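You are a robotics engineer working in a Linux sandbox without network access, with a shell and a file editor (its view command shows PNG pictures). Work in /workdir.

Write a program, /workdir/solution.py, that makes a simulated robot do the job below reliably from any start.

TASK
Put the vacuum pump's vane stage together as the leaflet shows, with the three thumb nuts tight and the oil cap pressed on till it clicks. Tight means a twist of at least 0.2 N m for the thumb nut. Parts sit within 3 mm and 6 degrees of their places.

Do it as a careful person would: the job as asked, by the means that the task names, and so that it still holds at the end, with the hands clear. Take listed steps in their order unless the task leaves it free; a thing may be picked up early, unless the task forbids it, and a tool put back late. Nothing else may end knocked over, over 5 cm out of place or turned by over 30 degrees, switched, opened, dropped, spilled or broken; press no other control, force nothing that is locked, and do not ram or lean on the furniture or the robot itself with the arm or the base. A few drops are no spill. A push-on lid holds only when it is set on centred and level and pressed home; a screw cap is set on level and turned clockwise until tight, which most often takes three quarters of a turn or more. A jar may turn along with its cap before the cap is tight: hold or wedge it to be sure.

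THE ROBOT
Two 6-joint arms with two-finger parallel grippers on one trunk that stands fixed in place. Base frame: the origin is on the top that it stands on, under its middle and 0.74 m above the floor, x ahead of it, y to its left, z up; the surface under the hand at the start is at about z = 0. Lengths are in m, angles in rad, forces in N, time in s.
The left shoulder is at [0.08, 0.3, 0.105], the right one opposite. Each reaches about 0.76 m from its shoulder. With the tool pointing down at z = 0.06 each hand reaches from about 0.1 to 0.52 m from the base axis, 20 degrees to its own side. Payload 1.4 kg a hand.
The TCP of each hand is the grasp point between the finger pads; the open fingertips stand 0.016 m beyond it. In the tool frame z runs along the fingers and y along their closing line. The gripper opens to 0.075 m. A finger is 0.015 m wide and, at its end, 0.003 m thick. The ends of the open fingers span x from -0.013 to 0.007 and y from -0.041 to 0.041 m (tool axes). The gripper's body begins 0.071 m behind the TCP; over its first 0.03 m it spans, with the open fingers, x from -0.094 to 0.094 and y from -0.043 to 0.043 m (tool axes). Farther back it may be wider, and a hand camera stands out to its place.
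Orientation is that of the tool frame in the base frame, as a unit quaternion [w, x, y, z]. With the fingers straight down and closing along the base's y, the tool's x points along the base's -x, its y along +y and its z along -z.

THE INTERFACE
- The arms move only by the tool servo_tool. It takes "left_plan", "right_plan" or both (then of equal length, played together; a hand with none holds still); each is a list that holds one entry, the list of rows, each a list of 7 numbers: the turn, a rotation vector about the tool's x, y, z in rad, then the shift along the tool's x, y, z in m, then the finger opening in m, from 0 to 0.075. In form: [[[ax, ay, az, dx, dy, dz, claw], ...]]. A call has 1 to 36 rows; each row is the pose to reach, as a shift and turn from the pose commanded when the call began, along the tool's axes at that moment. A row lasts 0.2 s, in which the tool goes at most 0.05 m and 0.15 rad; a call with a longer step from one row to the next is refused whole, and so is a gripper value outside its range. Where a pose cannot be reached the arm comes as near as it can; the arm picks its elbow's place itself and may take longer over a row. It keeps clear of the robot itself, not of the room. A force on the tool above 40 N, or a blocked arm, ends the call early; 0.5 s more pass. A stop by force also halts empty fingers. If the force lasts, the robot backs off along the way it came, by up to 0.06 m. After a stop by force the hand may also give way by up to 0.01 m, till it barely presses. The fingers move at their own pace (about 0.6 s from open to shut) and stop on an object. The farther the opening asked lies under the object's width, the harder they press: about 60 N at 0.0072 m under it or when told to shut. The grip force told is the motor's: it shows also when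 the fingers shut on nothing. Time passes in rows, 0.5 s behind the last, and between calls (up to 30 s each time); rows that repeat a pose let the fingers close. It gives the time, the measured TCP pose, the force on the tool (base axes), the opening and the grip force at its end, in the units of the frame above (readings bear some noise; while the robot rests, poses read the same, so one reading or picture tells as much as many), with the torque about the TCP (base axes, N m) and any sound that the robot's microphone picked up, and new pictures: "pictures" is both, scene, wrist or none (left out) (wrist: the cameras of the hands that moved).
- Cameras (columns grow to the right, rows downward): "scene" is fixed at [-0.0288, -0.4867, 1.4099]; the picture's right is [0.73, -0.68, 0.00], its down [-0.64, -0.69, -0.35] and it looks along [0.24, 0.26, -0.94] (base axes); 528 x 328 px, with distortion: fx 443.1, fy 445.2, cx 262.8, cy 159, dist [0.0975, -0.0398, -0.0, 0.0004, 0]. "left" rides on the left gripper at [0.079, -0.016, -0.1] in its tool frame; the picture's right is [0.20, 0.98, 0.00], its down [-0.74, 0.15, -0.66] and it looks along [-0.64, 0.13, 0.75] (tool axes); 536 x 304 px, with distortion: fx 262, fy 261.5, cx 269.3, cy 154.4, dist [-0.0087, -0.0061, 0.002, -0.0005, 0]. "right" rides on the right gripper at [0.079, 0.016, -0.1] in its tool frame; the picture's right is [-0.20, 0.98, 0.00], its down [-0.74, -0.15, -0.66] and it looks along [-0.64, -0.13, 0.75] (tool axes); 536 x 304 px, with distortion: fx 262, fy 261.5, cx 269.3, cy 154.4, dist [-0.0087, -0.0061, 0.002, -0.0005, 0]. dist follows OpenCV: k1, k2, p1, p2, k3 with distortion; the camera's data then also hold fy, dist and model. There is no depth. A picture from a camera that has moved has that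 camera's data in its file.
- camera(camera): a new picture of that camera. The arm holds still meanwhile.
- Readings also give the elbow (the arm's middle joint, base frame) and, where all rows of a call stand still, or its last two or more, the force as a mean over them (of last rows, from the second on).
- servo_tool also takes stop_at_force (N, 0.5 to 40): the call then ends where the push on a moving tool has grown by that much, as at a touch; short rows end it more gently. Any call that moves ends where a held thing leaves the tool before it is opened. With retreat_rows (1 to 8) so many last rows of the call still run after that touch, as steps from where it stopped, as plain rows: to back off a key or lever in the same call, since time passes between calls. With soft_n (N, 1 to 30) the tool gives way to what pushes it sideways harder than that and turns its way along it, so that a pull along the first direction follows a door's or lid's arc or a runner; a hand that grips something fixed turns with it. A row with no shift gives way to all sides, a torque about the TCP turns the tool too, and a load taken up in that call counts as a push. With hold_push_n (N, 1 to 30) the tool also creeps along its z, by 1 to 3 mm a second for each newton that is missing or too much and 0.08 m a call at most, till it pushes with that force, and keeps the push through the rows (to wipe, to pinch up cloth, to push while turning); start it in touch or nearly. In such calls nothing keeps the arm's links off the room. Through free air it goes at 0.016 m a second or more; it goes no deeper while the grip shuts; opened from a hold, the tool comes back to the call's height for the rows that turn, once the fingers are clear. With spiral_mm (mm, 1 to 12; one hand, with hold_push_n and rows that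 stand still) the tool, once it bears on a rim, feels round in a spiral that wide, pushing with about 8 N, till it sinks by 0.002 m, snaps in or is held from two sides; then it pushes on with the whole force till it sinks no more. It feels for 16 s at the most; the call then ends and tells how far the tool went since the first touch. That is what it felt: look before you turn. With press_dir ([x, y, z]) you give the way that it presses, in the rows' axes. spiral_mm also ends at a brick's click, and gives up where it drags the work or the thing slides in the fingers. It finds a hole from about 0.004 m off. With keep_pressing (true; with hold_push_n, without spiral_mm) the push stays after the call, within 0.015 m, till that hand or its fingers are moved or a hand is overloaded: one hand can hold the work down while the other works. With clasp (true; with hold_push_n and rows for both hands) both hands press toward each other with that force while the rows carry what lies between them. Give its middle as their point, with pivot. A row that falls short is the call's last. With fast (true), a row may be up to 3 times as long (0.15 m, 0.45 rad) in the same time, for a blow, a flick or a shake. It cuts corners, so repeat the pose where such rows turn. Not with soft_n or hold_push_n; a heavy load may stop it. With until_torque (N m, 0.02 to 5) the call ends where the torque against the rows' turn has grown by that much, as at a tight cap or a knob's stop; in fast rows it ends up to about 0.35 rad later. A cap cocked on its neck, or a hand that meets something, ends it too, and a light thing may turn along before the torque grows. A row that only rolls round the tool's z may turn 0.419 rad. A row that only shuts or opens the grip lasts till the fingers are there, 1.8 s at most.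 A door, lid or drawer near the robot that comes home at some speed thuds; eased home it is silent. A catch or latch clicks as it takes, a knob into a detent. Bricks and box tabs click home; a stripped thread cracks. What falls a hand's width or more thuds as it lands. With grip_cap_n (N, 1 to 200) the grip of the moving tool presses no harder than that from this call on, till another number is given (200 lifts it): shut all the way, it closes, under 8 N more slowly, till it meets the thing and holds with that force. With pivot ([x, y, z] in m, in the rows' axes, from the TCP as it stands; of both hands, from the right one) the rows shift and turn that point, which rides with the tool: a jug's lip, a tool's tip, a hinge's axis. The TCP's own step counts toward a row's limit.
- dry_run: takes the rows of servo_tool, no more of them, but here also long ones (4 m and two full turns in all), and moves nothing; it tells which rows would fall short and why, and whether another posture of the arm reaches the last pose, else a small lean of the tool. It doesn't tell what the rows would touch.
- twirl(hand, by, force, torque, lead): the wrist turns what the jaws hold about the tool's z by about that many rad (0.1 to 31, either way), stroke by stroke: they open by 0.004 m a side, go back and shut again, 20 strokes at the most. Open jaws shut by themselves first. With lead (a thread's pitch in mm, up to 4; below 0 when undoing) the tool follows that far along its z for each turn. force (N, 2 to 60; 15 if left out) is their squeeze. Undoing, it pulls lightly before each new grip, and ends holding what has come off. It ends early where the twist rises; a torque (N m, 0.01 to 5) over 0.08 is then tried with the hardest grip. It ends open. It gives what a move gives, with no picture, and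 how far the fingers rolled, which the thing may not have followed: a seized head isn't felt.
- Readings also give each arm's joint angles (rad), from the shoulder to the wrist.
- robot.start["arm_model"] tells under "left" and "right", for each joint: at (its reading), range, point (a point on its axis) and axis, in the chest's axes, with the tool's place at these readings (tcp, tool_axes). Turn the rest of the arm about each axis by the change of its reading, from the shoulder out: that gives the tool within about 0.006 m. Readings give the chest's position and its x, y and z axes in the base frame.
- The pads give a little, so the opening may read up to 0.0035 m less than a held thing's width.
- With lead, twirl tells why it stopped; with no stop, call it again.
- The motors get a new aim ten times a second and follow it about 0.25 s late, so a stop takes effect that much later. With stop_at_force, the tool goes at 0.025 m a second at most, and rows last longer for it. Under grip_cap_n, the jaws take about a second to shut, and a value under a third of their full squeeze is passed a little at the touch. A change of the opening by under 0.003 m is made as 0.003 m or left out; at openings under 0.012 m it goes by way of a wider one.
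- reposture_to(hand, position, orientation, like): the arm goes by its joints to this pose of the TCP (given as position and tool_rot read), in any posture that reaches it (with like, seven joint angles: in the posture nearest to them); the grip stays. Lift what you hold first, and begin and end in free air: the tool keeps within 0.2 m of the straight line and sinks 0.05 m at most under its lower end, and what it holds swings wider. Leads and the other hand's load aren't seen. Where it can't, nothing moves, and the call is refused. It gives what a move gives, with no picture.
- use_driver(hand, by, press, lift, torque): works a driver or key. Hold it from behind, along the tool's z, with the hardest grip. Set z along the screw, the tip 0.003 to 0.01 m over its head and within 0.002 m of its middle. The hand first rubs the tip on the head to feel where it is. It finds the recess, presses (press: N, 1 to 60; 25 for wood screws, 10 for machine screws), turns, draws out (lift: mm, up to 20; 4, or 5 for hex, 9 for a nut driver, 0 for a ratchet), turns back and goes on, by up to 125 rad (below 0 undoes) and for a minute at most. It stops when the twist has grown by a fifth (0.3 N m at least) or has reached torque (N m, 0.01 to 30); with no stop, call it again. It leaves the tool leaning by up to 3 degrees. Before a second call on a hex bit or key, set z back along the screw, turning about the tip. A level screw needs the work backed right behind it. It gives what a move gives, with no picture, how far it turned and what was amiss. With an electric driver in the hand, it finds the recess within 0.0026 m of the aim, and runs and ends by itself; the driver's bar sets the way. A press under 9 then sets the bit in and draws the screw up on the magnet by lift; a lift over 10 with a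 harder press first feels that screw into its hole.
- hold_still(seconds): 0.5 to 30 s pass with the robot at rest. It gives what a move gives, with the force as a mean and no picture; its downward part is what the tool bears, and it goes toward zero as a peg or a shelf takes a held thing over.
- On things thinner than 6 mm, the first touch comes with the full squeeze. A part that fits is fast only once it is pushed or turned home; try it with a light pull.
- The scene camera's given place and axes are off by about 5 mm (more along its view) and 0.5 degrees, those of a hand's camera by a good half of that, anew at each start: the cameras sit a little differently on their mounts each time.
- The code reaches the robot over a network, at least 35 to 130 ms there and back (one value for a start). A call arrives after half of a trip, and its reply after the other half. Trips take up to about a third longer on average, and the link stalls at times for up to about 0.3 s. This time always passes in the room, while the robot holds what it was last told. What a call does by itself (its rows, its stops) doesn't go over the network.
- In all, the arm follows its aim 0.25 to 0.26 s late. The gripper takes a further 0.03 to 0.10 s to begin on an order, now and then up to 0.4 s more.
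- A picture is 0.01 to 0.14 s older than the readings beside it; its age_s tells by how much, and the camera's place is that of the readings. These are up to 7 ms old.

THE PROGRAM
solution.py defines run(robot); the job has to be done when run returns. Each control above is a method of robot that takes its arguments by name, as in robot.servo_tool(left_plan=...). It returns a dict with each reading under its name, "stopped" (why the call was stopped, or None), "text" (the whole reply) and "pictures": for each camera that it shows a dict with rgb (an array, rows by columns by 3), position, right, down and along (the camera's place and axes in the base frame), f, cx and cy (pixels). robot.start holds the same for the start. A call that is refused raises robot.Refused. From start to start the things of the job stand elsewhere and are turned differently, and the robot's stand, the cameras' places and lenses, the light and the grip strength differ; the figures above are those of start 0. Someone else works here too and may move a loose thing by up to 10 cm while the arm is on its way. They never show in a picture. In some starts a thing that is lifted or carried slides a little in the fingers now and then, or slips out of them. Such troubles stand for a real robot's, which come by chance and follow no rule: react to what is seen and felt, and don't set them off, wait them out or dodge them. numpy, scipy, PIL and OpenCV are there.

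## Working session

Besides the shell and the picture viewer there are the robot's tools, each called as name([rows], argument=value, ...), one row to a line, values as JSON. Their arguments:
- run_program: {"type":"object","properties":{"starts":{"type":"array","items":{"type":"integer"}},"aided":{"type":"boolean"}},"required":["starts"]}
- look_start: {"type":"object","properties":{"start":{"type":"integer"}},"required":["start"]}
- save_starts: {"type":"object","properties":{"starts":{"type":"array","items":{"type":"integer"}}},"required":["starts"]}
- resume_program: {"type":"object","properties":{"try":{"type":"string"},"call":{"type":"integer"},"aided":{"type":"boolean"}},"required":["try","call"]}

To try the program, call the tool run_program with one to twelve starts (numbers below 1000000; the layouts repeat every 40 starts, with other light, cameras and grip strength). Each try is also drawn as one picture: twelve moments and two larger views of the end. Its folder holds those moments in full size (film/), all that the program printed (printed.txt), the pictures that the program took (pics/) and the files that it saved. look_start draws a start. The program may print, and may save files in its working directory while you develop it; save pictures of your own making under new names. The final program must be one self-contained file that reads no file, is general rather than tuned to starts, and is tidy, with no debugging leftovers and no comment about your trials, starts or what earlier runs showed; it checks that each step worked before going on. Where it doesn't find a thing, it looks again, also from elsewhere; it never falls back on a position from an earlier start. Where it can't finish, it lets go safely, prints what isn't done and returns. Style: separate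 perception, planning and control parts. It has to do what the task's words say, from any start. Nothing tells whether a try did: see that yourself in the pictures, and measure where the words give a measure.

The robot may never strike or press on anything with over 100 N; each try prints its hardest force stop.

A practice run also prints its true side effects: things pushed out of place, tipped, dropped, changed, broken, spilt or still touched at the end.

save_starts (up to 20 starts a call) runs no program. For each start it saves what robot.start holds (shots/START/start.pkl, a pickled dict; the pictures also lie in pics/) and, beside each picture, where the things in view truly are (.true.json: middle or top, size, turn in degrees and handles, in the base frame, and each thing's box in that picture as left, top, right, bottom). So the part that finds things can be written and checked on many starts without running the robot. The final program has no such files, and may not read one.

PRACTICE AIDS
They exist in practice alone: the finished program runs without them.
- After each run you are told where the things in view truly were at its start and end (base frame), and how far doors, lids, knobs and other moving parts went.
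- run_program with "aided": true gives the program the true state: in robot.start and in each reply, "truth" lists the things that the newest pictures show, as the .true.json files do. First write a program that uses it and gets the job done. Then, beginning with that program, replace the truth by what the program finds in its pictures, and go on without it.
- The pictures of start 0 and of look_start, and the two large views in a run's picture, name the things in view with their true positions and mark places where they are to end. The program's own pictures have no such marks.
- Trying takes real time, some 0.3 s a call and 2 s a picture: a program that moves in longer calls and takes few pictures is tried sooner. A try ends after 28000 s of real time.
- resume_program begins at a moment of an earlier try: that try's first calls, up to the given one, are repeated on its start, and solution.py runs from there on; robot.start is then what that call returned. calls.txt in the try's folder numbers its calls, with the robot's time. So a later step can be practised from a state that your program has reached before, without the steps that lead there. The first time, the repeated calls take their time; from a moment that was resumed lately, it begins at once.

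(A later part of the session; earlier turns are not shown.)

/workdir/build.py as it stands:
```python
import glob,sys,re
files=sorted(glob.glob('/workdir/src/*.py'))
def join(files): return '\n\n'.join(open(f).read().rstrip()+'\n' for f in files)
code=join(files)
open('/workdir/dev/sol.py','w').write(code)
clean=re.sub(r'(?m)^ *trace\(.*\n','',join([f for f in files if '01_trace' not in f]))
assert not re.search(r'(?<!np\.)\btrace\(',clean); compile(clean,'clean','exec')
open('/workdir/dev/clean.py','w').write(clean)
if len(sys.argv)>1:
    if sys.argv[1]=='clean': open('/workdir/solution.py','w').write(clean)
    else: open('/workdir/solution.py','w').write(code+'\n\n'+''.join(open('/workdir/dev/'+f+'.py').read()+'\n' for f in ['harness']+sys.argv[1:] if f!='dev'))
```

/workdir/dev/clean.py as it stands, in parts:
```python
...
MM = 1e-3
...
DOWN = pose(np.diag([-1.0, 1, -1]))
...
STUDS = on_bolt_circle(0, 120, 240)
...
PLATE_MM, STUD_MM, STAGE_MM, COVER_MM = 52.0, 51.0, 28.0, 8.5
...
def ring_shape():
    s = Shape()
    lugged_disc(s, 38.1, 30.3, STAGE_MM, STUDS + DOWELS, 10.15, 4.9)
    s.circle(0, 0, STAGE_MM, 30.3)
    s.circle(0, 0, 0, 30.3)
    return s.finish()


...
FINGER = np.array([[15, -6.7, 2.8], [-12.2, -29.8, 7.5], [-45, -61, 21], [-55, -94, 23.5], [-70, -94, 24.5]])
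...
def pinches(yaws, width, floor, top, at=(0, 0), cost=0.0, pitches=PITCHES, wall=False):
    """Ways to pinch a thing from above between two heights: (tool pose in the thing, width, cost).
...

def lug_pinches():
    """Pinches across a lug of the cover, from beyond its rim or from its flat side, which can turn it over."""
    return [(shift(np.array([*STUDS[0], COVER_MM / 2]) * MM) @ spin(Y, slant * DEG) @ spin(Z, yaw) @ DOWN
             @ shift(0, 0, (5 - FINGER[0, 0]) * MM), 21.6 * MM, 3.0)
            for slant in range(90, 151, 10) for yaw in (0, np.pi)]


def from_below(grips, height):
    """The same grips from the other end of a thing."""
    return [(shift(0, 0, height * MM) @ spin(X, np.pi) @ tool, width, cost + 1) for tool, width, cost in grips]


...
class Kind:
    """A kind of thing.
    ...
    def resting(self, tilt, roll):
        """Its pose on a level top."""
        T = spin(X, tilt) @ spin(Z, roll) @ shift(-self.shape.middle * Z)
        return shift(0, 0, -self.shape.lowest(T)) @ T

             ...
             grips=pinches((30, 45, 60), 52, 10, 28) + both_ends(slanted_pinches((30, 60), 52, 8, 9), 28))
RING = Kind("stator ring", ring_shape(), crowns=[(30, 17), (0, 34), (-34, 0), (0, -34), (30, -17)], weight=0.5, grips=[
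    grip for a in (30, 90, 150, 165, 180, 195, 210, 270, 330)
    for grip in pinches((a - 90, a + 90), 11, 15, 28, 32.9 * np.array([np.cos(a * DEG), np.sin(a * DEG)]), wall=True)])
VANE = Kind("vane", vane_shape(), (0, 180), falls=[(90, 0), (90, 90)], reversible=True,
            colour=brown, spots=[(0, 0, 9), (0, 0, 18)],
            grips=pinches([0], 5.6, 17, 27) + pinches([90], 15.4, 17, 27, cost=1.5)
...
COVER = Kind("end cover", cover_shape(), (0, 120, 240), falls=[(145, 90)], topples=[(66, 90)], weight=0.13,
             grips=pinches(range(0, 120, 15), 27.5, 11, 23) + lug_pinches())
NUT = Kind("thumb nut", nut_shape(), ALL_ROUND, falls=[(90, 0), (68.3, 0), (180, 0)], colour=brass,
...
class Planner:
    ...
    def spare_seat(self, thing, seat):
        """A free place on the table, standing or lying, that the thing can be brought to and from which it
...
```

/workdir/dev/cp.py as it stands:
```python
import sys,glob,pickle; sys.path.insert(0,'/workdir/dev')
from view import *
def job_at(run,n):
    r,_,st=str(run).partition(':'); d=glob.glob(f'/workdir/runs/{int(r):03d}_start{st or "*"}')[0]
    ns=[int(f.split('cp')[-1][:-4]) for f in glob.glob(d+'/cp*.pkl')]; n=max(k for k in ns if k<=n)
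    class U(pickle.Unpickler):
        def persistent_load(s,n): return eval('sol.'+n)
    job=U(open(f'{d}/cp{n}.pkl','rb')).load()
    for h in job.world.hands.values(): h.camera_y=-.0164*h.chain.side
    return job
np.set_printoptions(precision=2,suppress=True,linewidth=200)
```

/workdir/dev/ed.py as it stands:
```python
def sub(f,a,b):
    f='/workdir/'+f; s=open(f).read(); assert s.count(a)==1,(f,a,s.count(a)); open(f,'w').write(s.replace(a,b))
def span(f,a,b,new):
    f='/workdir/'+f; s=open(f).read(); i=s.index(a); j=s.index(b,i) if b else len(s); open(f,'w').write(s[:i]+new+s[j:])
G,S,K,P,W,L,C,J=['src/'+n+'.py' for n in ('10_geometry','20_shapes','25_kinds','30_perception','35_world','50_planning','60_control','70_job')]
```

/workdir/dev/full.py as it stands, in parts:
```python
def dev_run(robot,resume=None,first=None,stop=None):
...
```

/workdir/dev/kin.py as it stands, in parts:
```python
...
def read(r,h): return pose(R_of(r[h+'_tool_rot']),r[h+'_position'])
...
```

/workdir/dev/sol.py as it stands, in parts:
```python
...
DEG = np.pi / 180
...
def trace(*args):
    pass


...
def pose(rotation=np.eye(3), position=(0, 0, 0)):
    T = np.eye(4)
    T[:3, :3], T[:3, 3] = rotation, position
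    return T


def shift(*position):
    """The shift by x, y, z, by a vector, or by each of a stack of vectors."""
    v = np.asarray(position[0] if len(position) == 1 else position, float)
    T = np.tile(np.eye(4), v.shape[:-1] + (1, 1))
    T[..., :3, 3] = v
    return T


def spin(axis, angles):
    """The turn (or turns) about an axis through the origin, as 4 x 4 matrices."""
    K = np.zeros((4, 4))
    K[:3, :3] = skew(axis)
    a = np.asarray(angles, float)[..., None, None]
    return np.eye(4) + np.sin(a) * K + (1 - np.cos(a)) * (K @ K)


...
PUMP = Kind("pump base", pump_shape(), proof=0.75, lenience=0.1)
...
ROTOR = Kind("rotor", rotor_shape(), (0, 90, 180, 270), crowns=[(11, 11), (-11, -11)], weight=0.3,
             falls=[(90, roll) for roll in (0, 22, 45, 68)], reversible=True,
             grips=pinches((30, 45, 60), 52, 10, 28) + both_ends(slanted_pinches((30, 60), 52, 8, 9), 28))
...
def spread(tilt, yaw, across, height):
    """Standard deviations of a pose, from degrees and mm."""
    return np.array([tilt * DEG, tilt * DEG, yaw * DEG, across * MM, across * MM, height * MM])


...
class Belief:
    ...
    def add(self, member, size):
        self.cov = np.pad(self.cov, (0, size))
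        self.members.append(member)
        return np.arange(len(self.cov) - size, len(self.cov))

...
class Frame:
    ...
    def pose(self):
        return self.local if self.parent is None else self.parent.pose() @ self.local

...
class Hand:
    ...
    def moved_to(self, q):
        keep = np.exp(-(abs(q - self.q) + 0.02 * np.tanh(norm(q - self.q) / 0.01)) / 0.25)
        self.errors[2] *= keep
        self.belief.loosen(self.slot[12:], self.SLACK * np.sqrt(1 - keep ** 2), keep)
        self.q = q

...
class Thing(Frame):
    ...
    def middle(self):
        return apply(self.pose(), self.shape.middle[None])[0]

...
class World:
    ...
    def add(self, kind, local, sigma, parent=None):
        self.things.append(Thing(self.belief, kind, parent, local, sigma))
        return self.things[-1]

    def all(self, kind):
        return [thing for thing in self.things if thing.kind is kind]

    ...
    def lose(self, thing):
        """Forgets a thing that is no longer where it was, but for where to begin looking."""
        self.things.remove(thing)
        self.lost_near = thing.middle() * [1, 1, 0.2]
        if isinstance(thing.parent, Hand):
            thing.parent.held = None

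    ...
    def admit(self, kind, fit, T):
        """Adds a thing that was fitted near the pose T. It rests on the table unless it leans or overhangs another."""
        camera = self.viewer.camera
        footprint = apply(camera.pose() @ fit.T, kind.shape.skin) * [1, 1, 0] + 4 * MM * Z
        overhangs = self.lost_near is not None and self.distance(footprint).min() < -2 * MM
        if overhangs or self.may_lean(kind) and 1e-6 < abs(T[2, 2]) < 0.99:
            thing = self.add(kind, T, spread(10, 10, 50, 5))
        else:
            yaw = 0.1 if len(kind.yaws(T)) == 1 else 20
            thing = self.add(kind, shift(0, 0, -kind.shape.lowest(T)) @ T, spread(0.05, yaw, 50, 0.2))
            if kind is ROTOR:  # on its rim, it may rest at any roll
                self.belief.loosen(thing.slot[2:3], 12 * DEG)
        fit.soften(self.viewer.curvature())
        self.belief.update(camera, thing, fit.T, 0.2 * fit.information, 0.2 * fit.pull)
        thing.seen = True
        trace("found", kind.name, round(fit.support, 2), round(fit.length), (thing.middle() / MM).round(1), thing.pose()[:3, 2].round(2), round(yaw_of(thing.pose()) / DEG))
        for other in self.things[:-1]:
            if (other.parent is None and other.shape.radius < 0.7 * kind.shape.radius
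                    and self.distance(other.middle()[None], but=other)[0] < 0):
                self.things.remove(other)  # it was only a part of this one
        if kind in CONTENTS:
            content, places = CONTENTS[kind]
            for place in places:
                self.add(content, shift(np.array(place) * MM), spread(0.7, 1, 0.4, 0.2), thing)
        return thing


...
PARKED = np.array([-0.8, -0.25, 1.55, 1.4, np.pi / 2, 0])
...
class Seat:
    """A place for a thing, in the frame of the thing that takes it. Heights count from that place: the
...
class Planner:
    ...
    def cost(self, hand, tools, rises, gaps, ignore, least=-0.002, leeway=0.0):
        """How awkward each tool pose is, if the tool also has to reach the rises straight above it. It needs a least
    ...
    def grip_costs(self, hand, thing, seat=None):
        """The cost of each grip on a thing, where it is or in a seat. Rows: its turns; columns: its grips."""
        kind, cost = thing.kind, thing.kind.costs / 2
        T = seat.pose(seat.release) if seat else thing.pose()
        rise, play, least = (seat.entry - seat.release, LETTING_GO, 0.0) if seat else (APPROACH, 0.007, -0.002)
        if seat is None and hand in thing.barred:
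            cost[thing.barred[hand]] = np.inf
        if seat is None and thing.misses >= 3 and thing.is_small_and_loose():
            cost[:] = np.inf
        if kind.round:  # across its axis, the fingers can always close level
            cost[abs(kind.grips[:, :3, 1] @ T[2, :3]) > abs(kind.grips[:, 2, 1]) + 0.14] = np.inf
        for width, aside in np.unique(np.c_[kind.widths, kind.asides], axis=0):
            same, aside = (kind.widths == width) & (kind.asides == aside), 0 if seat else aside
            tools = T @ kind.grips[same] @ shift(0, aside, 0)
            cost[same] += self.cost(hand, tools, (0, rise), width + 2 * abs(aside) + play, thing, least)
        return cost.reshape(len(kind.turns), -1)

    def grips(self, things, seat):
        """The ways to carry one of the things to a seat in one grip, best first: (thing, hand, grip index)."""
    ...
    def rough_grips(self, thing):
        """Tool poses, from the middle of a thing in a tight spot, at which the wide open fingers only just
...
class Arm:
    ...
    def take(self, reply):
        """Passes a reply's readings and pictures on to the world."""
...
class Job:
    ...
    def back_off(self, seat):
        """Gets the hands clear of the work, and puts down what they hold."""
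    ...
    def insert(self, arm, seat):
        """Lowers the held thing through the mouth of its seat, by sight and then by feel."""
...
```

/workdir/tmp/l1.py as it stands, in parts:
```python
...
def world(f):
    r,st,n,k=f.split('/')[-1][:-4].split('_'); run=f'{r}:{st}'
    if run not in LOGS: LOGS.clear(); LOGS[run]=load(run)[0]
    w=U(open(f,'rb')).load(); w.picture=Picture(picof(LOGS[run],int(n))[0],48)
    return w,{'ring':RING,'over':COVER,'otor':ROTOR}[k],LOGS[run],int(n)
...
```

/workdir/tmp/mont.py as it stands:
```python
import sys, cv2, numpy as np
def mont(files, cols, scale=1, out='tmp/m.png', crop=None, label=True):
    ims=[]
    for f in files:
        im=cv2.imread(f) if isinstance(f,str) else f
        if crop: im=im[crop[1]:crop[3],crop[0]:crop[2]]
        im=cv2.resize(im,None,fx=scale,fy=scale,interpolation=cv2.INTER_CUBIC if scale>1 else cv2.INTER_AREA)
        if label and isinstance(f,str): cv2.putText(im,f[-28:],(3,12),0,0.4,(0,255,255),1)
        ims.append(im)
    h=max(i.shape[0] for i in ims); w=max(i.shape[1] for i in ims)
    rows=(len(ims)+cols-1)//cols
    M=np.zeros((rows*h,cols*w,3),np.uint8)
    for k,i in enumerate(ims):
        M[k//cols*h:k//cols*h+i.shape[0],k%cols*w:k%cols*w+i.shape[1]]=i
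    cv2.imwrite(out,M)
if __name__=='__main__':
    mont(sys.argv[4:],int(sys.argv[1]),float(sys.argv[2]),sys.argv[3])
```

```bash
cd /workdir && dev/tr 62:673 425 446 m | grep -v "reposture" | cut -c1-170; python dev/view.py 62:658 84 86 96 97 -s 1.1 -c 2 -n
```

```text
[425]   servo_tool left rows 3 t 1117.0 gap 0.0248 F [-0.1, -0.7, 1.0] M [0.11, -0.03, 0.31]  
[425] wring 35 0.31 0.29
[426]   servo_tool left rows 3 t 1118.1 gap 0.0244 F [-0.2, 0.5, 0.6] M [-0.06, -0.03, 0.26]  
[426] wring 37 0.26 0.22
[427]   servo_tool left rows 3 t 1119.3 gap 0.0244 F [-0.5, -0.9, 0.5] M [-0.01, -0.05, 0.63]  
[427] wring 40 0.63 0.55
[428]   servo_tool left rows 3 t 1120.4 gap 0.0422 F [-1.2, 0.4, 0.0] M [0.0, -0.03, 0.0]  
[429]   servo_tool left rows 20 t 1125.0 gap 0.0422 F [0.1, -1.0, -0.3] M [0.02, 0.01, 0.0]  
[429] stroke 0.63 [ 0.4 -0.6 -0. ] [ 0.4  0.4 -0.5]
[431]   servo_tool left rows 7 t 1128.0 gap 0.0422 F [-0.2, 0.5, -0.4] M [-0.02, 0.0, 0.01]  
[431] DONE thumb nut
[431] CHECKPOINT
[432]   servo_tool left rows 33 t 1135.6 gap 0.075 F [0.1, 0.3, -0.7] M [0.01, 0.02, 0.03]  
[434]   dry every row is in reach
[434] fish out thumb nut left [496.  27.  11.] [ -4.58 -49.33   3.72 -14.27 -17.54  18.96]
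[435]   servo_tool left rows 36 t 1156.7 gap 0.075 F [-1.2, 0.0, -0.6] M [-0.02, 0.03, -0.02]  
[435] at grip [ 0.24 -1.   -0.39  2.34  0.06 10.72]
[437]   servo_tool left rows 5 t 1159.2 gap 0.075 F [-0.4, 0.8, -0.5] M [0.02, -0.01, 0.01]  
[437] at grip [ 0.11 -0.05 -0.01  0.66  0.05  0.  ]
[437] at grip [ 0.11 -0.05 -0.01 11.97  1.48  9.75]
[438]   servo_tool left rows 6 t 1161.1 gap 0.075 F [0.6, -0.8, 0.0] M [0.01, 0.0, -0.02]  
[438] at grip [ 0.19 -0.13 -0.13 -1.04  0.29 -0.72]
[439]   servo_tool left rows 5 t 1162.9 gap 0.0132 F [0.2, 2.3, 1.1] M [0.02, 0.02, 0.02]  
[440]   servo_tool left rows 7 t 1164.2 gap 0.0111 F [-0.8, 0.4, 0.0] M [0.0, 0.03, 0.02] stopped in row 4 (left hand): the force on the tool passed its limit at 40 N (th
[442]   servo_tool left rows 33 t 1185.3 gap 0.0111 F [-0.1, 0.1, -0.1] M [0.0, -0.03, 0.05]  {'stops so far': '1, the hardest at 40 N'}
[442] presented [-0.5  0.   1.2] [-1.8  1.4 13.5]
[444]   servo_tool left rows 5 t 1188.0 gap 0.0111 F [-0.5, 1.7, -1.2] M [-0.01, -0.02, -0.01]  {'stops so far': '1, the hardest at 40 N'}
[444] at 4 [-0.5  0.   1. ] [0.2 0.  2.8]
[445]   servo_tool left rows 5 t 1189.8 gap 0.0111 F [0.6, 0.0, -0.3] M [-0.02, -0.01, -0.01]  {'stops so far': '1, the hardest at 40 N'}
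[445] at -2 [-0.6  0.   1.1] [0.4 0.9 0.9]
[446]   servo_tool left rows 3 t 1191.2 gap 0.0231 F [-0.1, 2.3, -0.3] M [-0.04, 0.0, 0.03]  {'stops so far': '1, the hardest at 40 N'}
```

View /workdir/tmp/a.png

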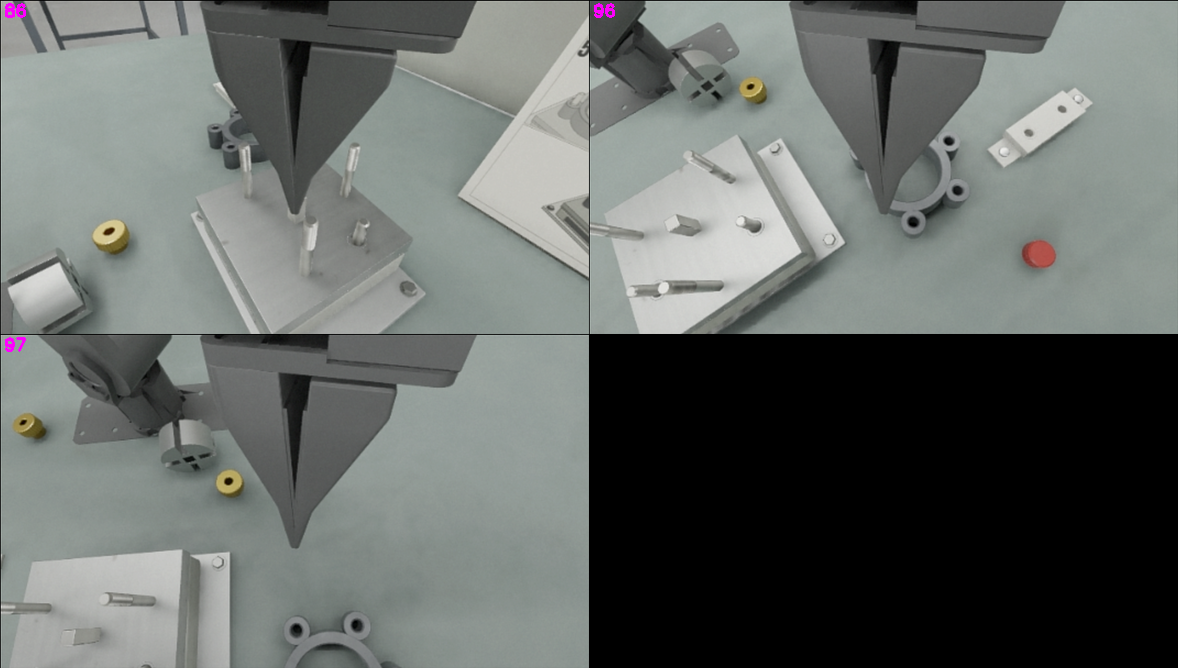

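```bash
cd /workdir && grep -v "     see \|servo_tool.*\]  $\|reposture\|dry \|at grip\|doubt" runs/062_start674/trace.txt | awk '/grip rotor/{p=1} p' | cut -c1-150 | head -50
```

```text
[93] grip rotor right yaw 41 pitch -10 -10 52 aside 0.0 open 68 room 1000 0.03
[93] no room to open
[99] gap 51.2 52.0
[100] in hand [-0.2  -0.16  0.19  0.26 -0.04  0.24]
[101]   servo_tool right rows 20 t 273.9 gap 0.0 F [-0.4, 0.2, -0.2] M [0.03, -0.02, 0.04] stopped in row 11 (right hand): the held thing left the too
[101] TROUBLE it slipped out of the fingers
[103]   servo_tool right rows 7 t 276.6 gap 0.0 F [-0.8, -0.3, -0.5] M [-0.03, -0.01, 0.04]  {'heard': 'thud, thud, thud'}
[131] found rotor 0.81 294 [ 239.9 -496.4   24.1] [-1.   -0.02  0.  ] -67
[133] found rotor 0.73 472 [ 239.9 -577.2   25.7] [-1.   -0.   -0.01] -101
[135] phantom
[141] found rotor 0.71 278 [373.    2.1  26. ] [-1.   -0.01 -0.  ] -39
[153] found rotor 0.74 406 [ 231.4 -495.5   24.3] [-1.   -0.01 -0.  ] -61
[155] found rotor 0.76 456 [ 238.4 -577.1   26. ] [-1.   -0.02 -0.  ] -86
[156] phantom
[172] found rotor 0.81 372 [ 228.3 -494.8   24.4] [-1. -0. -0.] -62
[174] found rotor 0.73 460 [ 237.8 -577.2   26. ] [-1.   -0.02 -0.  ] -85
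[176] phantom
[194] found rotor 0.66 370 [ 274.8 -372.7   35.1] [-0.01  1.    0.07] 178
[196] found rotor 0.63 270 [ 330.4 -371.7   30.3] [ 0.02 -1.   -0.05] 36
[198] phantom
[200] found rotor 0.64 370 [ 228.1 -490.3   26.1] [-1.   -0.02 -0.  ] -47
[202] phantom
[214] found rotor 0.68 294 [373.3   8.7  26. ] [-1.   -0.01 -0.  ] -84
[218] found rotor 0.6 270 [ 342.2 -222.3   29. ] [-0.97 -0.23 -0.12] -6
[220] phantom
[227] found rotor 0.82 314 [ 238.2 -488.3   24.4] [-1. -0.  0.] -73
[229] found rotor 0.72 520 [ 238.8 -496.4   26.6] [-1.   -0.04  0.  ] -76
[231] phantom
[247] found rotor 0.83 318 [ 242.2 -580.1   26.2] [-1.    0.02  0.  ] -97
[249] found rotor 0.7 472 [ 231.5 -584.2   24.2] [-1.   -0.02  0.  ] -25
[253] phantom
[255] found rotor 0.62 526 [ 246.2 -551.5   24.2] [-1.   -0.01  0.  ] -66
[257] phantom
[261] found rotor 0.71 292 [374.1  19.   26. ] [-1.  0. -0.] -84
[267] found rotor 0.58 468 [382.4 -33.2  25.9] [-1.   -0.02 -0.  ] -40
[269] phantom
[275] found rotor 0.61 358 [104.1 434.6  25.8] [-0.03 -1.    0.  ] -7
[279] found rotor 0.65 338 [ -5.7 450.   24.1] [-0.99  0.16 -0.  ] -78
[298] found rotor 0.75 200 [377.3  12.5  26. ] [-1.   -0.01  0.  ] -90
[302] found rotor 0.59 254 [ 345.1 -223.2   28.8] [-0.97 -0.22 -0.11] -85
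[304] phantom
[311] found rotor 0.78 306 [ 242.2 -557.3   26. ] [-1.   -0.02  0.  ] -87
[313] found rotor 0.76 394 [ 230.2 -499.7   24.2] [-1.   -0.02  0.  ] -77
[317] MOVED rotor
[317] TROUBLE it is not where it seemed to be
[321] found rotor 0.62 578 [ 244.6 -510.8   26.3] [-1.    0.02  0.01] -98
[322] phantom
[325] found rotor 0.67 488 [ 230.3 -470.    25.8] [-1.   -0.02  0.  ] -47
[327] phantom
[329] found rotor 0.61 346 [ 248.6 -374.3   25.7] [-0.97  0.16 -0.16] -99
```

```bash
cd /workdir && python - <<'E'
import sys; sys.path.insert(0,'/workdir/dev')
from ed import *
sub(W,'''        thing.seen = True
        trace("found"''','''        thing.seen, thing.support = True, fit.support
        trace("found"''')
E
python build.py; cd dev; python - <<'E'
from cp import *
job=job_at('62:658',80); w=job.world; p=job.planner
t,=w.all(ROTOR); w.lose(t)
for h in w.hands.values(): h.moved_to(PARKED.copy())
r=w.add(ROTOR,shift(.1216,.3514,0)@spin(Z,-80*DEG)@ROTOR.rests[1],spread(.05,1,1,.3)); print(r.middle(),r.pose()[:3,2])
seat=Seat(ROTOR,w.all(PUMP)[0],shift(-.003,0,0),mouth=24.5)
print(len(p.grips([r],seat)),[np.isfinite(p.grip_costs(h,r)).sum() for h in w.hands.values()],len(p.rough_grips(r)))
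E
cd ..; python dev/view.py 62:659 132 134 144 150 -s 1.1 -c 2
```

```text
[0.12 0.35 0.03] [-0.98 -0.17  0.  ]
0 [np.int64(3), np.int64(0)] 30
```

View /workdir/tmp/a.png

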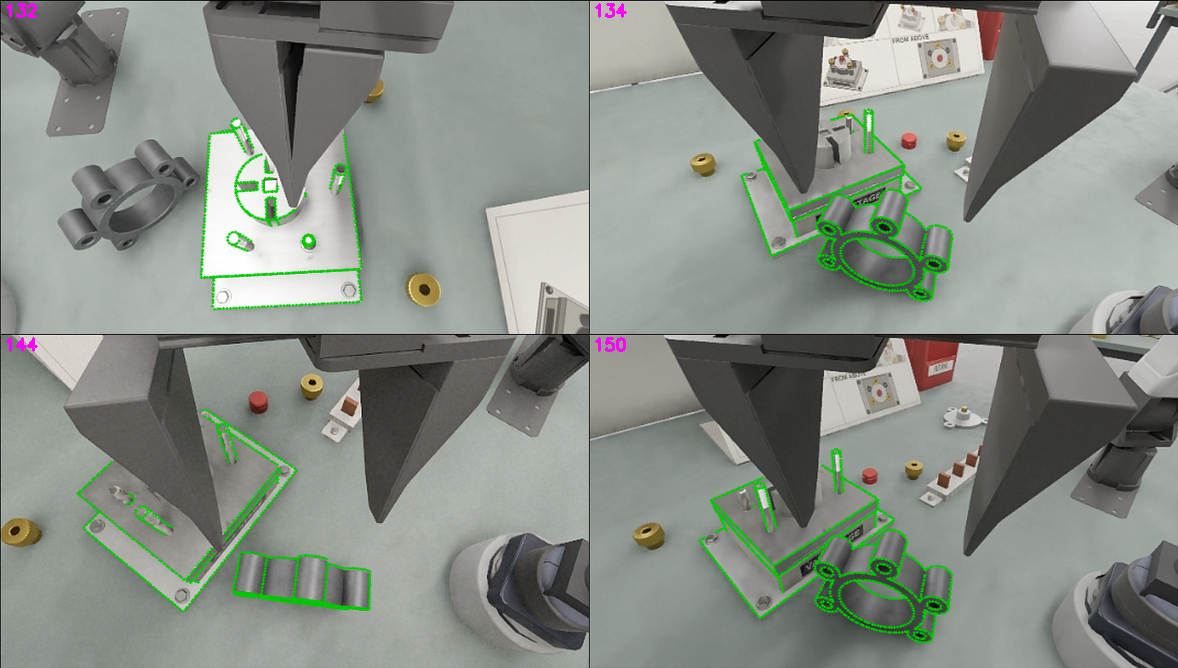

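```bash
cd /workdir && python - <<'E'
import sys; sys.path.insert(0,'/workdir/dev')
from ed import *
span(K,'def lug_pinches():','def from_below(','''def lug_pinches(lugs, height, width, slants):
    """Pinches across some lugs of a disc, from beyond its rim or from below, which can lay it over."""
    return [(spin(Z, lug * DEG) @ shift(np.array([*STUDS[0], height / 2]) * MM) @ spin(Y, slant * DEG) @ spin(Z, yaw)
             @ DOWN @ shift(0, 0, (5 - FINGER[0, 0]) * MM), width * MM, 3.0)
            for lug, slant, yaw in itertools.product(lugs, slants, (0, np.pi))]


def wall_pinches(places):
    """Pinches on the wall of the ring, at some angles round it."""
    return [grip for a in places for grip in pinches((a - 90, a + 90), 11, 15, 28, wall=True,
                                                     at=32.9 * np.array([np.cos(a * DEG), np.sin(a * DEG)]))]


''')
span(K,'RING = Kind(','VANE = Kind(','''RING = Kind("stator ring", ring_shape(), crowns=[(30, 17), (0, 34), (-34, 0), (0, -34), (30, -17)], weight=0.5,
            topples=[(40, 90 - lug) for lug in (0, 120, 240)],
            grips=wall_pinches((30, 90, 150, 165, 180, 195, 210, 270, 330))
            + lug_pinches((0, 120, 240), STAGE_MM, 20.3, (75, 90, 105)))
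''')
sub(K,'+ lug_pinches())','+ lug_pinches([0], COVER_MM, 21.6, range(90, 151, 10)))')
E
python build.py; awk 'length>120' dev/clean.py; ls runs/062_start659/cp* runs/062_start658/cp*; cd dev; python - <<'E'
from cp import *
import time
job=job_at('62:659',119); w=job.world; p=job.planner
t,=w.all(RING); w.lose(t)
for h in w.hands.values(): h.moved_to(PARKED.copy())
seat=Seat(RING,w.all(PUMP)[0],np.eye(4),mouth=STUD_MM,release=14)
for roll,pos,yaw in [(90,(.175,.105),40),(-150,(.175,.105),40),(90,(.42,.35),-20),(0,(.25,.4),100),(-120,(.15,0),0)]:
    r=w.add(RING,shift(*pos,0)@spin(Z,yaw*DEG)@RING.resting(np.pi/2,roll*DEG),spread(.05,1,1,.3))
    t0=time.time(); print(r.middle(),r.pose()[:3,2],len(p.grips([r],seat)),[np.flatnonzero(np.isfinite(p.grip_costs(h,r))) for h in w.hands.values()],len(RING.grips))
    try: s=p.spare_seat(r,seat); print('spare',s.pose()[:3,3],s.pose()[:3,2],[(h.name,k) for _,h,k in p.grips([r],s)][:4],time.time()-t0)
    except Trouble as e: print(e)
    w.things.remove(r)
E
```

```text
runs/062_start658/cp18.pkl
runs/062_start658/cp37.pkl
runs/062_start658/cp71.pkl
runs/062_start659/cp113.pkl
runs/062_start659/cp18.pkl
runs/062_start659/cp40.pkl
runs/062_start659/cp98.pkl
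[0.17 0.1  0.05] [ 0.64 -0.77  0.  ] 0 [array([183, 185]), array([ 39, 180])] 198
spare [ 0.41 -0.5   0.  ] [0. 0. 1.] [('right', np.int64(39))] 3.180041551589966
[0.17 0.1  0.05] [ 0.64 -0.77  0.  ] 1 [array([195, 197]), array([160, 179, 192])] 198
spare [ 0.41 -0.47  0.  ] [0. 0. 1.] [('right', np.int64(179))] 3.167987585067749
[0.42 0.35 0.05] [-0.34 -0.94  0.  ] 0 [array([ 39, 149, 180, 181, 182, 183]), array([], dtype=int64)] 198
spare [0.26 0.4  0.  ] [0. 0. 1.] [('left', np.int64(39))] 2.9667956829071045
[0.25 0.41 0.05] [0.98 0.17 0.  ] 0 [array([189, 191]), array([], dtype=int64)] 198
there is no way to grip it
[ 0.15 -0.    0.04] [ 0. -1.  0.] 0 [array([], dtype=int64), array([140])] 198
spare [ 0.29 -0.47  0.  ] [0. 0. 1.] [('right', np.int64(140))] 3.127047300338745
```

```bash
cd /workdir && python - <<'E'
import sys; sys.path.insert(0,'/workdir/dev')
from ed import *
sub(K,'topples=[(40, 90 - lug)','topples=[(55, 90 - lug)')
sub(L,'''        for width, aside in np.unique(''','''        if kind is RING and abs(T[2, 2]) < 0.6:  # on edge, no finger gets into it from above
            cost[kind.widths < 0.015] = np.inf
        for width, aside in np.unique(''')
E
python build.py; cd dev; python - <<'E'
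from cp import *
import time
job=job_at('62:659',119); w=job.world; p=job.planner
t,=w.all(RING); w.lose(t)
for h in w.hands.values(): h.moved_to(PARKED.copy())
seat=Seat(RING,w.all(PUMP)[0],np.eye(4),mouth=STUD_MM,release=14)
for roll,pos,yaw in [(90,(.175,.105),40),(-150,(.175,.105),40),(90,(.42,.35),-20),(0,(.25,.4),100),(-120,(.15,0),0),(60,(.3,-.3),30),(180,(.43,-.0),80)]:
    r=w.add(RING,shift(*pos,0)@spin(Z,yaw*DEG)@RING.resting(np.pi/2,roll*DEG),spread(.05,1,1,.3))
    t0=time.time(); print(r.middle(),r.pose()[:3,2],len(p.grips([r],seat)),[np.flatnonzero(np.isfinite(p.grip_costs(h,r))) for h in w.hands.values()])
    try: s=p.spare_seat(r,seat); print('   spare',s.pose()[:3,3],s.pose()[:3,2],[(h.name,int(k)) for _,h,k in p.grips([r],s)][:4],round(time.time()-t0))
    except Trouble as e: print('  ',e)
    w.things.remove(r)
E
cd ..; cat > dev/res.py <<'E'
def _first(job):
    t,=job.world.all(_K); job.world.picked_from[_K]=[t.pose()]; job.world.lose(t); job.world.lost_near=np.array(_NEAR); NCALL[0]=_N; open('n0','w').write(str(_N))
    for a in job.arms.values():
        a.command=None; a.take(a.robot.start); a.opening=a.hand.gap
    job.back_off(None)
_K,_N,_NEAR,_CP=RING,120,(.16,.11,.03),'/workdir/runs/062_start659/cp113.pkl'
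def run(robot): dev_run(robot,_CP,_first,stop=lambda job,seat: len(job.log)>=4)
E
python build.py full res
```

```text
[0.17 0.1  0.05] [ 0.64 -0.77  0.  ] 0 [array([183, 185]), array([180])]
   spare [ 0.2  -0.43  0.03] [-0.34 -0.74  0.57] [('right', 180)] 3
[0.17 0.1  0.05] [ 0.64 -0.77  0.  ] 0 [array([195, 197]), array([192])]
   spare [ 0.28 -0.48  0.05] [0.7  0.42 0.57] [('right', 192)] 3
[0.42 0.35 0.05] [-0.34 -0.94  0.  ] 0 [array([180, 181, 182, 183]), array([], dtype=int64)]
   spare [0.25 0.48 0.03] [0.42 0.71 0.57] [('left', 181)] 3
[0.25 0.41 0.05] [0.98 0.17 0.  ] 0 [array([189, 191]), array([], dtype=int64)]
   spare [0.26 0.27 0.05] [0.35 0.74 0.57] [('left', 189)] 3
[ 0.15 -0.    0.04] [ 0. -1.  0.] 0 [array([], dtype=int64), array([], dtype=int64)]
   there is no way to grip it
[ 0.3  -0.3   0.06] [ 0.5  -0.87  0.  ] 0 [array([], dtype=int64), array([], dtype=int64)]
   there is no way to grip it
[ 0.43 -0.01  0.05] [ 0.98 -0.17  0.  ] 0 [array([197]), array([], dtype=int64)]
   spare [0.23 0.42 0.05] [-0.02  0.82  0.57] [('left', 197)] 3
```

resume_program(try="062_start659", call=120, aided=true)

```text
start 659: the program ran to its end; ended at 467 s after 70 calls; force stops 0; side effects: none; picture: runs/063_start659/film.png
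truly, at the start (base frame, m): dowel pin middle [0.38, 0.432, 0.021], turned -90.0 degrees; dowel pin middle [0.38, 0.388, 0.021], turned -90.0 degrees; slotted rotor middle [0.523, 0.337, 0.014], turned 87.0 degrees; stator ring middle [0.107, 0.128, 0.014], turned 80.0 degrees; vane middle [0.23, -0.197, 0.018], turned 0.0 degrees; end cover middle [0.33, -0.325, 0.016], turned 118.0 degrees; thumb nut middle [0.415, 0.02, 0.011], turned -22.0 degrees; thumb nut middle [0.283, -0.085, 0.011], turned -111.0 degrees; thumb nut middle [0.402, 0.223, 0.011], turned 142.0 degrees; oil cap middle [0.322, -0.033, 0.008], turned 163.0 degrees; leaflet middle [0.569, -0.132, 0.133], turned -95.0 degrees; parts bin middle [0.62, -0.48, 0.063], turned -92.0 degrees; oil can middle [0.66, 0.6, 0.093], turned -75.0 degrees
truly, at the end (base frame, m): dowel pin middle [0.324, 0.141, 0.057], turned 46.0 degrees; slotted rotor middle [0.297, 0.1, 0.066], turned 0.0 degrees; stator ring middle [0.31, 0.1, 0.066], turned -90.0 degrees; vane middle [0.23, -0.083, 0.018], turned 0.0 degrees; vane middle [0.23, -0.121, 0.018], turned 0.0 degrees; vane middle [0.23, -0.159, 0.018], turned 0.0 degrees; vane middle [0.23, -0.197, 0.018], turned 0.0 degrees; end cover middle [0.33, -0.325, 0.016], turned 118.0 degrees; thumb nut middle [0.415, 0.02, 0.011], turned -22.0 degrees; thumb nut middle [0.283, -0.085, 0.011], turned -111.0 degrees; thumb nut middle [0.402, 0.223, 0.011], turned 142.0 degrees; oil cap middle [0.322, -0.033, 0.008], turned 163.0 degrees
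stator ring: it is not where it seemed to be
stator ring: it is not where it seemed to be
Not done: 4 x vane, 1 x end cover, 3 x thumb nut, 1 x oil cap.
```

```bash
cd /workdir && python build.py clean && wc -l solution.py && awk 'length>120' solution.py | head; grep -n -i -E "trace|debug|TODO|run 0|start [0-9]|open\(|pickle|np.save|imwrite" solution.py | head -20; python -m pyflakes solution.py 2>/dev/null | head; python -c "import ast;ast.parse(open('/workdir/solution.py').read())"
```

```text
2493 solution.py
785:        return np.sqrt(np.trace(J @ self.belief.cov @ J.T))
790:        return np.trace(J @ self.belief.cov @ J.T) * np.repeat([1.0, 0.5], 3)
1179:        doubt = np.sqrt(np.trace(cov[3:, 3:]))
1502:    def may_open(self, hand, opening):
2135:        if opening is not None and not self.planner.may_open(arm.hand, opening):
```

```bash
cd /workdir && diff tmp/solution_058.py solution.py
```

```text
11a12
> from scipy.spatial.distance import cdist
517,521c518,528
< def lug_pinches():
<     """Pinches across a lug of the cover, from beyond its rim or from its flat side, which can turn it over."""
<     return [(shift(np.array([*STUDS[0], COVER_MM / 2]) * MM) @ spin(Y, slant * DEG) @ spin(Z, yaw) @ DOWN
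<              @ shift(0, 0, (5 - FINGER[0, 0]) * MM), 21.6 * MM, 3.0)
<             for slant in range(90, 151, 10) for yaw in (0, np.pi)]
---
> def lug_pinches(lugs, height, width, slants):
>     """Pinches across some lugs of a disc, from beyond its rim or from below, which can lay it over."""
>     return [(spin(Z, lug * DEG) @ shift(np.array([*STUDS[0], height / 2]) * MM) @ spin(Y, slant * DEG) @ spin(Z, yaw)
>              @ DOWN @ shift(0, 0, (5 - FINGER[0, 0]) * MM), width * MM, 3.0)
>             for lug, slant, yaw in itertools.product(lugs, slants, (0, np.pi))]
> 
> 
> def wall_pinches(places):
>     """Pinches on the wall of the ring, at some angles round it."""
>     return [grip for a in places for grip in pinches((a - 90, a + 90), 11, 15, 28, wall=True,
>                                                      at=32.9 * np.array([np.cos(a * DEG), np.sin(a * DEG)]))]
603,605c610,613
< RING = Kind("stator ring", ring_shape(), crowns=[(30, 17), (0, 34), (-34, 0), (0, -34), (30, -17)], weight=0.5, grips=[
<     grip for a in (30, 90, 150, 165, 180, 195, 210, 270, 330)
<     for grip in pinches((a - 90, a + 90), 11, 15, 28, 32.9 * np.array([np.cos(a * DEG), np.sin(a * DEG)]), wall=True)])
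---
> RING = Kind("stator ring", ring_shape(), crowns=[(30, 17), (0, 34), (-34, 0), (0, -34), (30, -17)], weight=0.5,
>             topples=[(55, 90 - lug) for lug in (0, 120, 240)],
>             grips=wall_pinches((30, 90, 150, 165, 180, 195, 210, 270, 330))
>             + lug_pinches((0, 120, 240), STAGE_MM, 20.3, (75, 90, 105)))
612c620
<              grips=pinches(range(0, 120, 15), 27.5, 11, 23) + lug_pinches())
---
>              grips=pinches(range(0, 120, 15), 27.5, 11, 23) + lug_pinches([0], COVER_MM, 21.6, range(90, 151, 10)))
824,825c832,833
<     def shows_colour(self, colour, spots):
<         """Whether a fair share of some spots, given in the camera's frame, have a colour close by."""
---
>     def shows_colour(self, colour, spots, share=0.7):
>         """Whether a share of some spots, given in the camera's frame, have a colour close by."""
827c835
<         return cv2.dilate(self.mask(colour), np.ones((5, 5)))[v, u].mean(-1) > 0.7
---
>         return cv2.dilate(self.mask(colour), np.ones((5, 5)))[v, u].mean(-1) > share
883a892,893
>         apart = cdist(uv[chosen], uv[chosen]) / self.spacing
>         self.shares = 1 / np.exp(-apart ** 2).sum(1)  # edges that fall on one line in the picture count once
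934c944,945
<         support = np.mean(np.minimum(1.5 * weights, 1) * np.exp(-0.5 * ((offsets - J @ step) / 0.6) ** 2))
---
>         agreement = np.minimum(1.5 * weights, 1) * np.exp(-0.5 * ((offsets - J @ step) / 0.6) ** 2)
>         support = agreement @ self.shares / max(self.shares.sum(), 1e-9)
1047a1059
>         self.support = 0.0  # the share of its outline that showed at its last sighting
1184a1197
>         thing.support = fit.support
1187a1201,1202
>             if thing.kind is LEAFLET:
>                 return None
1198a1214,1218
>     def shows_plainly(self, thing):
>         """Whether the newest picture leaves no doubt about a thing. A pin mirrors the table, and never does better
>         than just show."""
>         return thing.seen and (thing.kind is PIN or thing.support > 0.57 - self.lenience.get(thing.kind, 0.0))
> 
1200c1220
<         return kind in (RING, COVER) and self.lost_near is not None
---
>         return kind in (ROTOR, RING, COVER) and self.lost_near is not None
1205c1225,1226
<         return min(usual - self.lenience.get(kind, 0.0), 0.58 if self.may_lean(kind) and fit.length > 600 else 1.0)
---
>         is_long = self.may_lean(kind) and kind.shape.radius > 0.04 and fit.length > 600
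>         return min(usual - self.lenience.get(kind, 0.0), 0.58 if is_long else 1.0)
1319a1341,1343
>         halo = apply(fit.T, kind.shape.middle[None]) + 0.045 * spin(Z, ALL_ROUND * DEG)[:, :3, 0]
>         if kind.shape.radius < 0.04 and self.picture.shows_colour(red, halo, 0.33):  # a bit of a red bin
>             return False
1343c1367
<         if overhangs or self.may_lean(kind) and T[2, 2] < 0.99:
---
>         if overhangs or self.may_lean(kind) and 1e-6 < abs(T[2, 2]) < 0.99:
1352c1376
<         thing.seen = True
---
>         thing.seen, thing.support = True, fit.support
1375a1400,1401
> BACK_OF_BENCH = Hull([(x, y, z) for x, top in ((0.49, 0.14), (0.58, 0.19), (2, 0.19))  # bins and cans may stand there
>                       for y in (-2, 2) for z in (-1, top)])
1446,1447c1472,1473
<     def clearance(self, hand, q, gap, ignore=None, alone=False, table=True):
<         """The least distance of the arm and its load from the table, the things and the other arm."""
---
>     def spheres(self, hand, q, gap, ignore=None):
>         """The centres and radii of spheres along the forearm, the hand and its load."""
1451c1477,1486
<         centres, radii = np.concatenate([apply(T, own[:, :3]), links[:, 3:]], 1), np.r_[own[:, 3], link_radii[3:]]
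---
>         return np.concatenate([apply(T, own[:, :3]), links[:, 3:]], 1), np.r_[own[:, 3], link_radii[3:]]
> 
>     def room_at_back(self, hand, q, gap):
>         """How far the arm stays out of the back of the bench."""
>         centres, radii = self.spheres(hand, q, gap)
>         return (BACK_OF_BENCH.distance(centres) - radii).min(1)
> 
>     def clearance(self, hand, q, gap, ignore=None, alone=False, table=True):
>         """The least distance of the arm and its load from the table, the things and the other arm."""
>         centres, radii = self.spheres(hand, q, gap, ignore)
1482,1483c1517,1519
<     def is_free(self, hand, path, gap, care):
<         """Whether the path keeps its distance from all else, or near its ends no less than there."""
---
>     def is_free(self, hand, path, gap, care, shy):
>         """Whether the path keeps its distance from all else, or near its ends no less than there. A shy one
>         also keeps out of the back of the bench."""
1489c1525,1526
<         return enough(self.elbow_room(hand, path), 0.025) and enough(self.clearance(hand, path, gap), 0.014)
---
>         return ((not shy or enough(self.room_at_back(hand, path, gap) / 2, 0.005))
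>                 and enough(self.elbow_room(hand, path), 0.025) and enough(self.clearance(hand, path, gap), 0.014))
1493c1530
<         ways = [[self.raised(hand, hand.q + share * (goal - hand.q), h) for h in (0.03, 0.06, 0.1, 0.15)]
---
>         ways = [[self.raised(hand, hand.q + share * (goal - hand.q), h) for h in (0.03, 0.06, 0.1, 0.15, 0.22)]
1503c1540
<         for care, vias in itertools.product((1.0, 0.5), detours):
---
>         for (care, shy), vias in itertools.product(((1.0, True), (1.0, False), (0.5, False)), detours):
1505c1542
<             if self.is_free(hand, path, gap, care):
---
>             if self.is_free(hand, path, gap, care, shy):
1520a1558
>             intrusion = -20 * np.minimum(self.room_at_back(hand, q[0][usable], np.max(gaps)), 0)
1522c1560
<             cost[usable] = np.where(enough, strain + tightness + lean[usable] ** 2, np.inf)
---
>             cost[usable] = np.where(enough, strain + tightness + intrusion + lean[usable] ** 2, np.inf)
1535a1574,1575
>         if kind is RING and abs(T[2, 2]) < 0.6:  # on edge, no finger gets into it from above
>             cost[kind.widths < 0.015] = np.inf
1617c1657
<     def viewpoint(self, hand, point, distance, unlike, axis):
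---
>     def viewpoint(self, hand, point, distance, unlike=(), axis=Z):
1627d1666
<         cost += 40 * np.maximum(tools[:, 0, 3] - 0.48, 0)  # other things may stand at the back of the bench
1959a1999
> CLOSE_LOOK = 0.2  # the distance from which the camera inspects a small thing
2110,2111c2150,2154
<         return self.use(min(self.world.hands.values(),
<                             key=lambda hand: norm(point - hand.chain.base) + 0.1 * is_parked(hand)))
---
>         """The arm that is handiest for a close look at a point."""
>         def bother(hand):
>             no_view = self.planner.viewpoint(hand, point, CLOSE_LOOK + 0.01) is None
>             return norm(point - hand.chain.base) + 0.1 * is_parked(hand) + no_view
>         return self.use(min(self.world.hands.values(), key=bother))
2167c2210
<                 if thing.seen:
---
>                 if self.world.shows_plainly(thing):
2178c2221
<     def inspect(self, arm, thing, unlike=(), distance=0.2, axis=Z):
---
>     def inspect(self, arm, thing, unlike=(), distance=CLOSE_LOOK, axis=Z):
2187,2188c2230,2232
<         """Takes a good look at a thing, and counts it as lost if it doesn't show."""
<         if not self.inspect(arm, thing, unlike, axis=axis):
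---
>         """Takes a good look at a thing if there is room for one, and counts it as lost if it doesn't show."""
>         before = self.world.picture
>         if not self.inspect(arm, thing, unlike, axis=axis) and self.world.picture is not before:
2205c2249
<             self.inspect(arm, thing, eyes, 0.2 if eyes else 0.23)
---
>             self.inspect(arm, thing, eyes, CLOSE_LOOK + (0 if eyes else 0.03))
```

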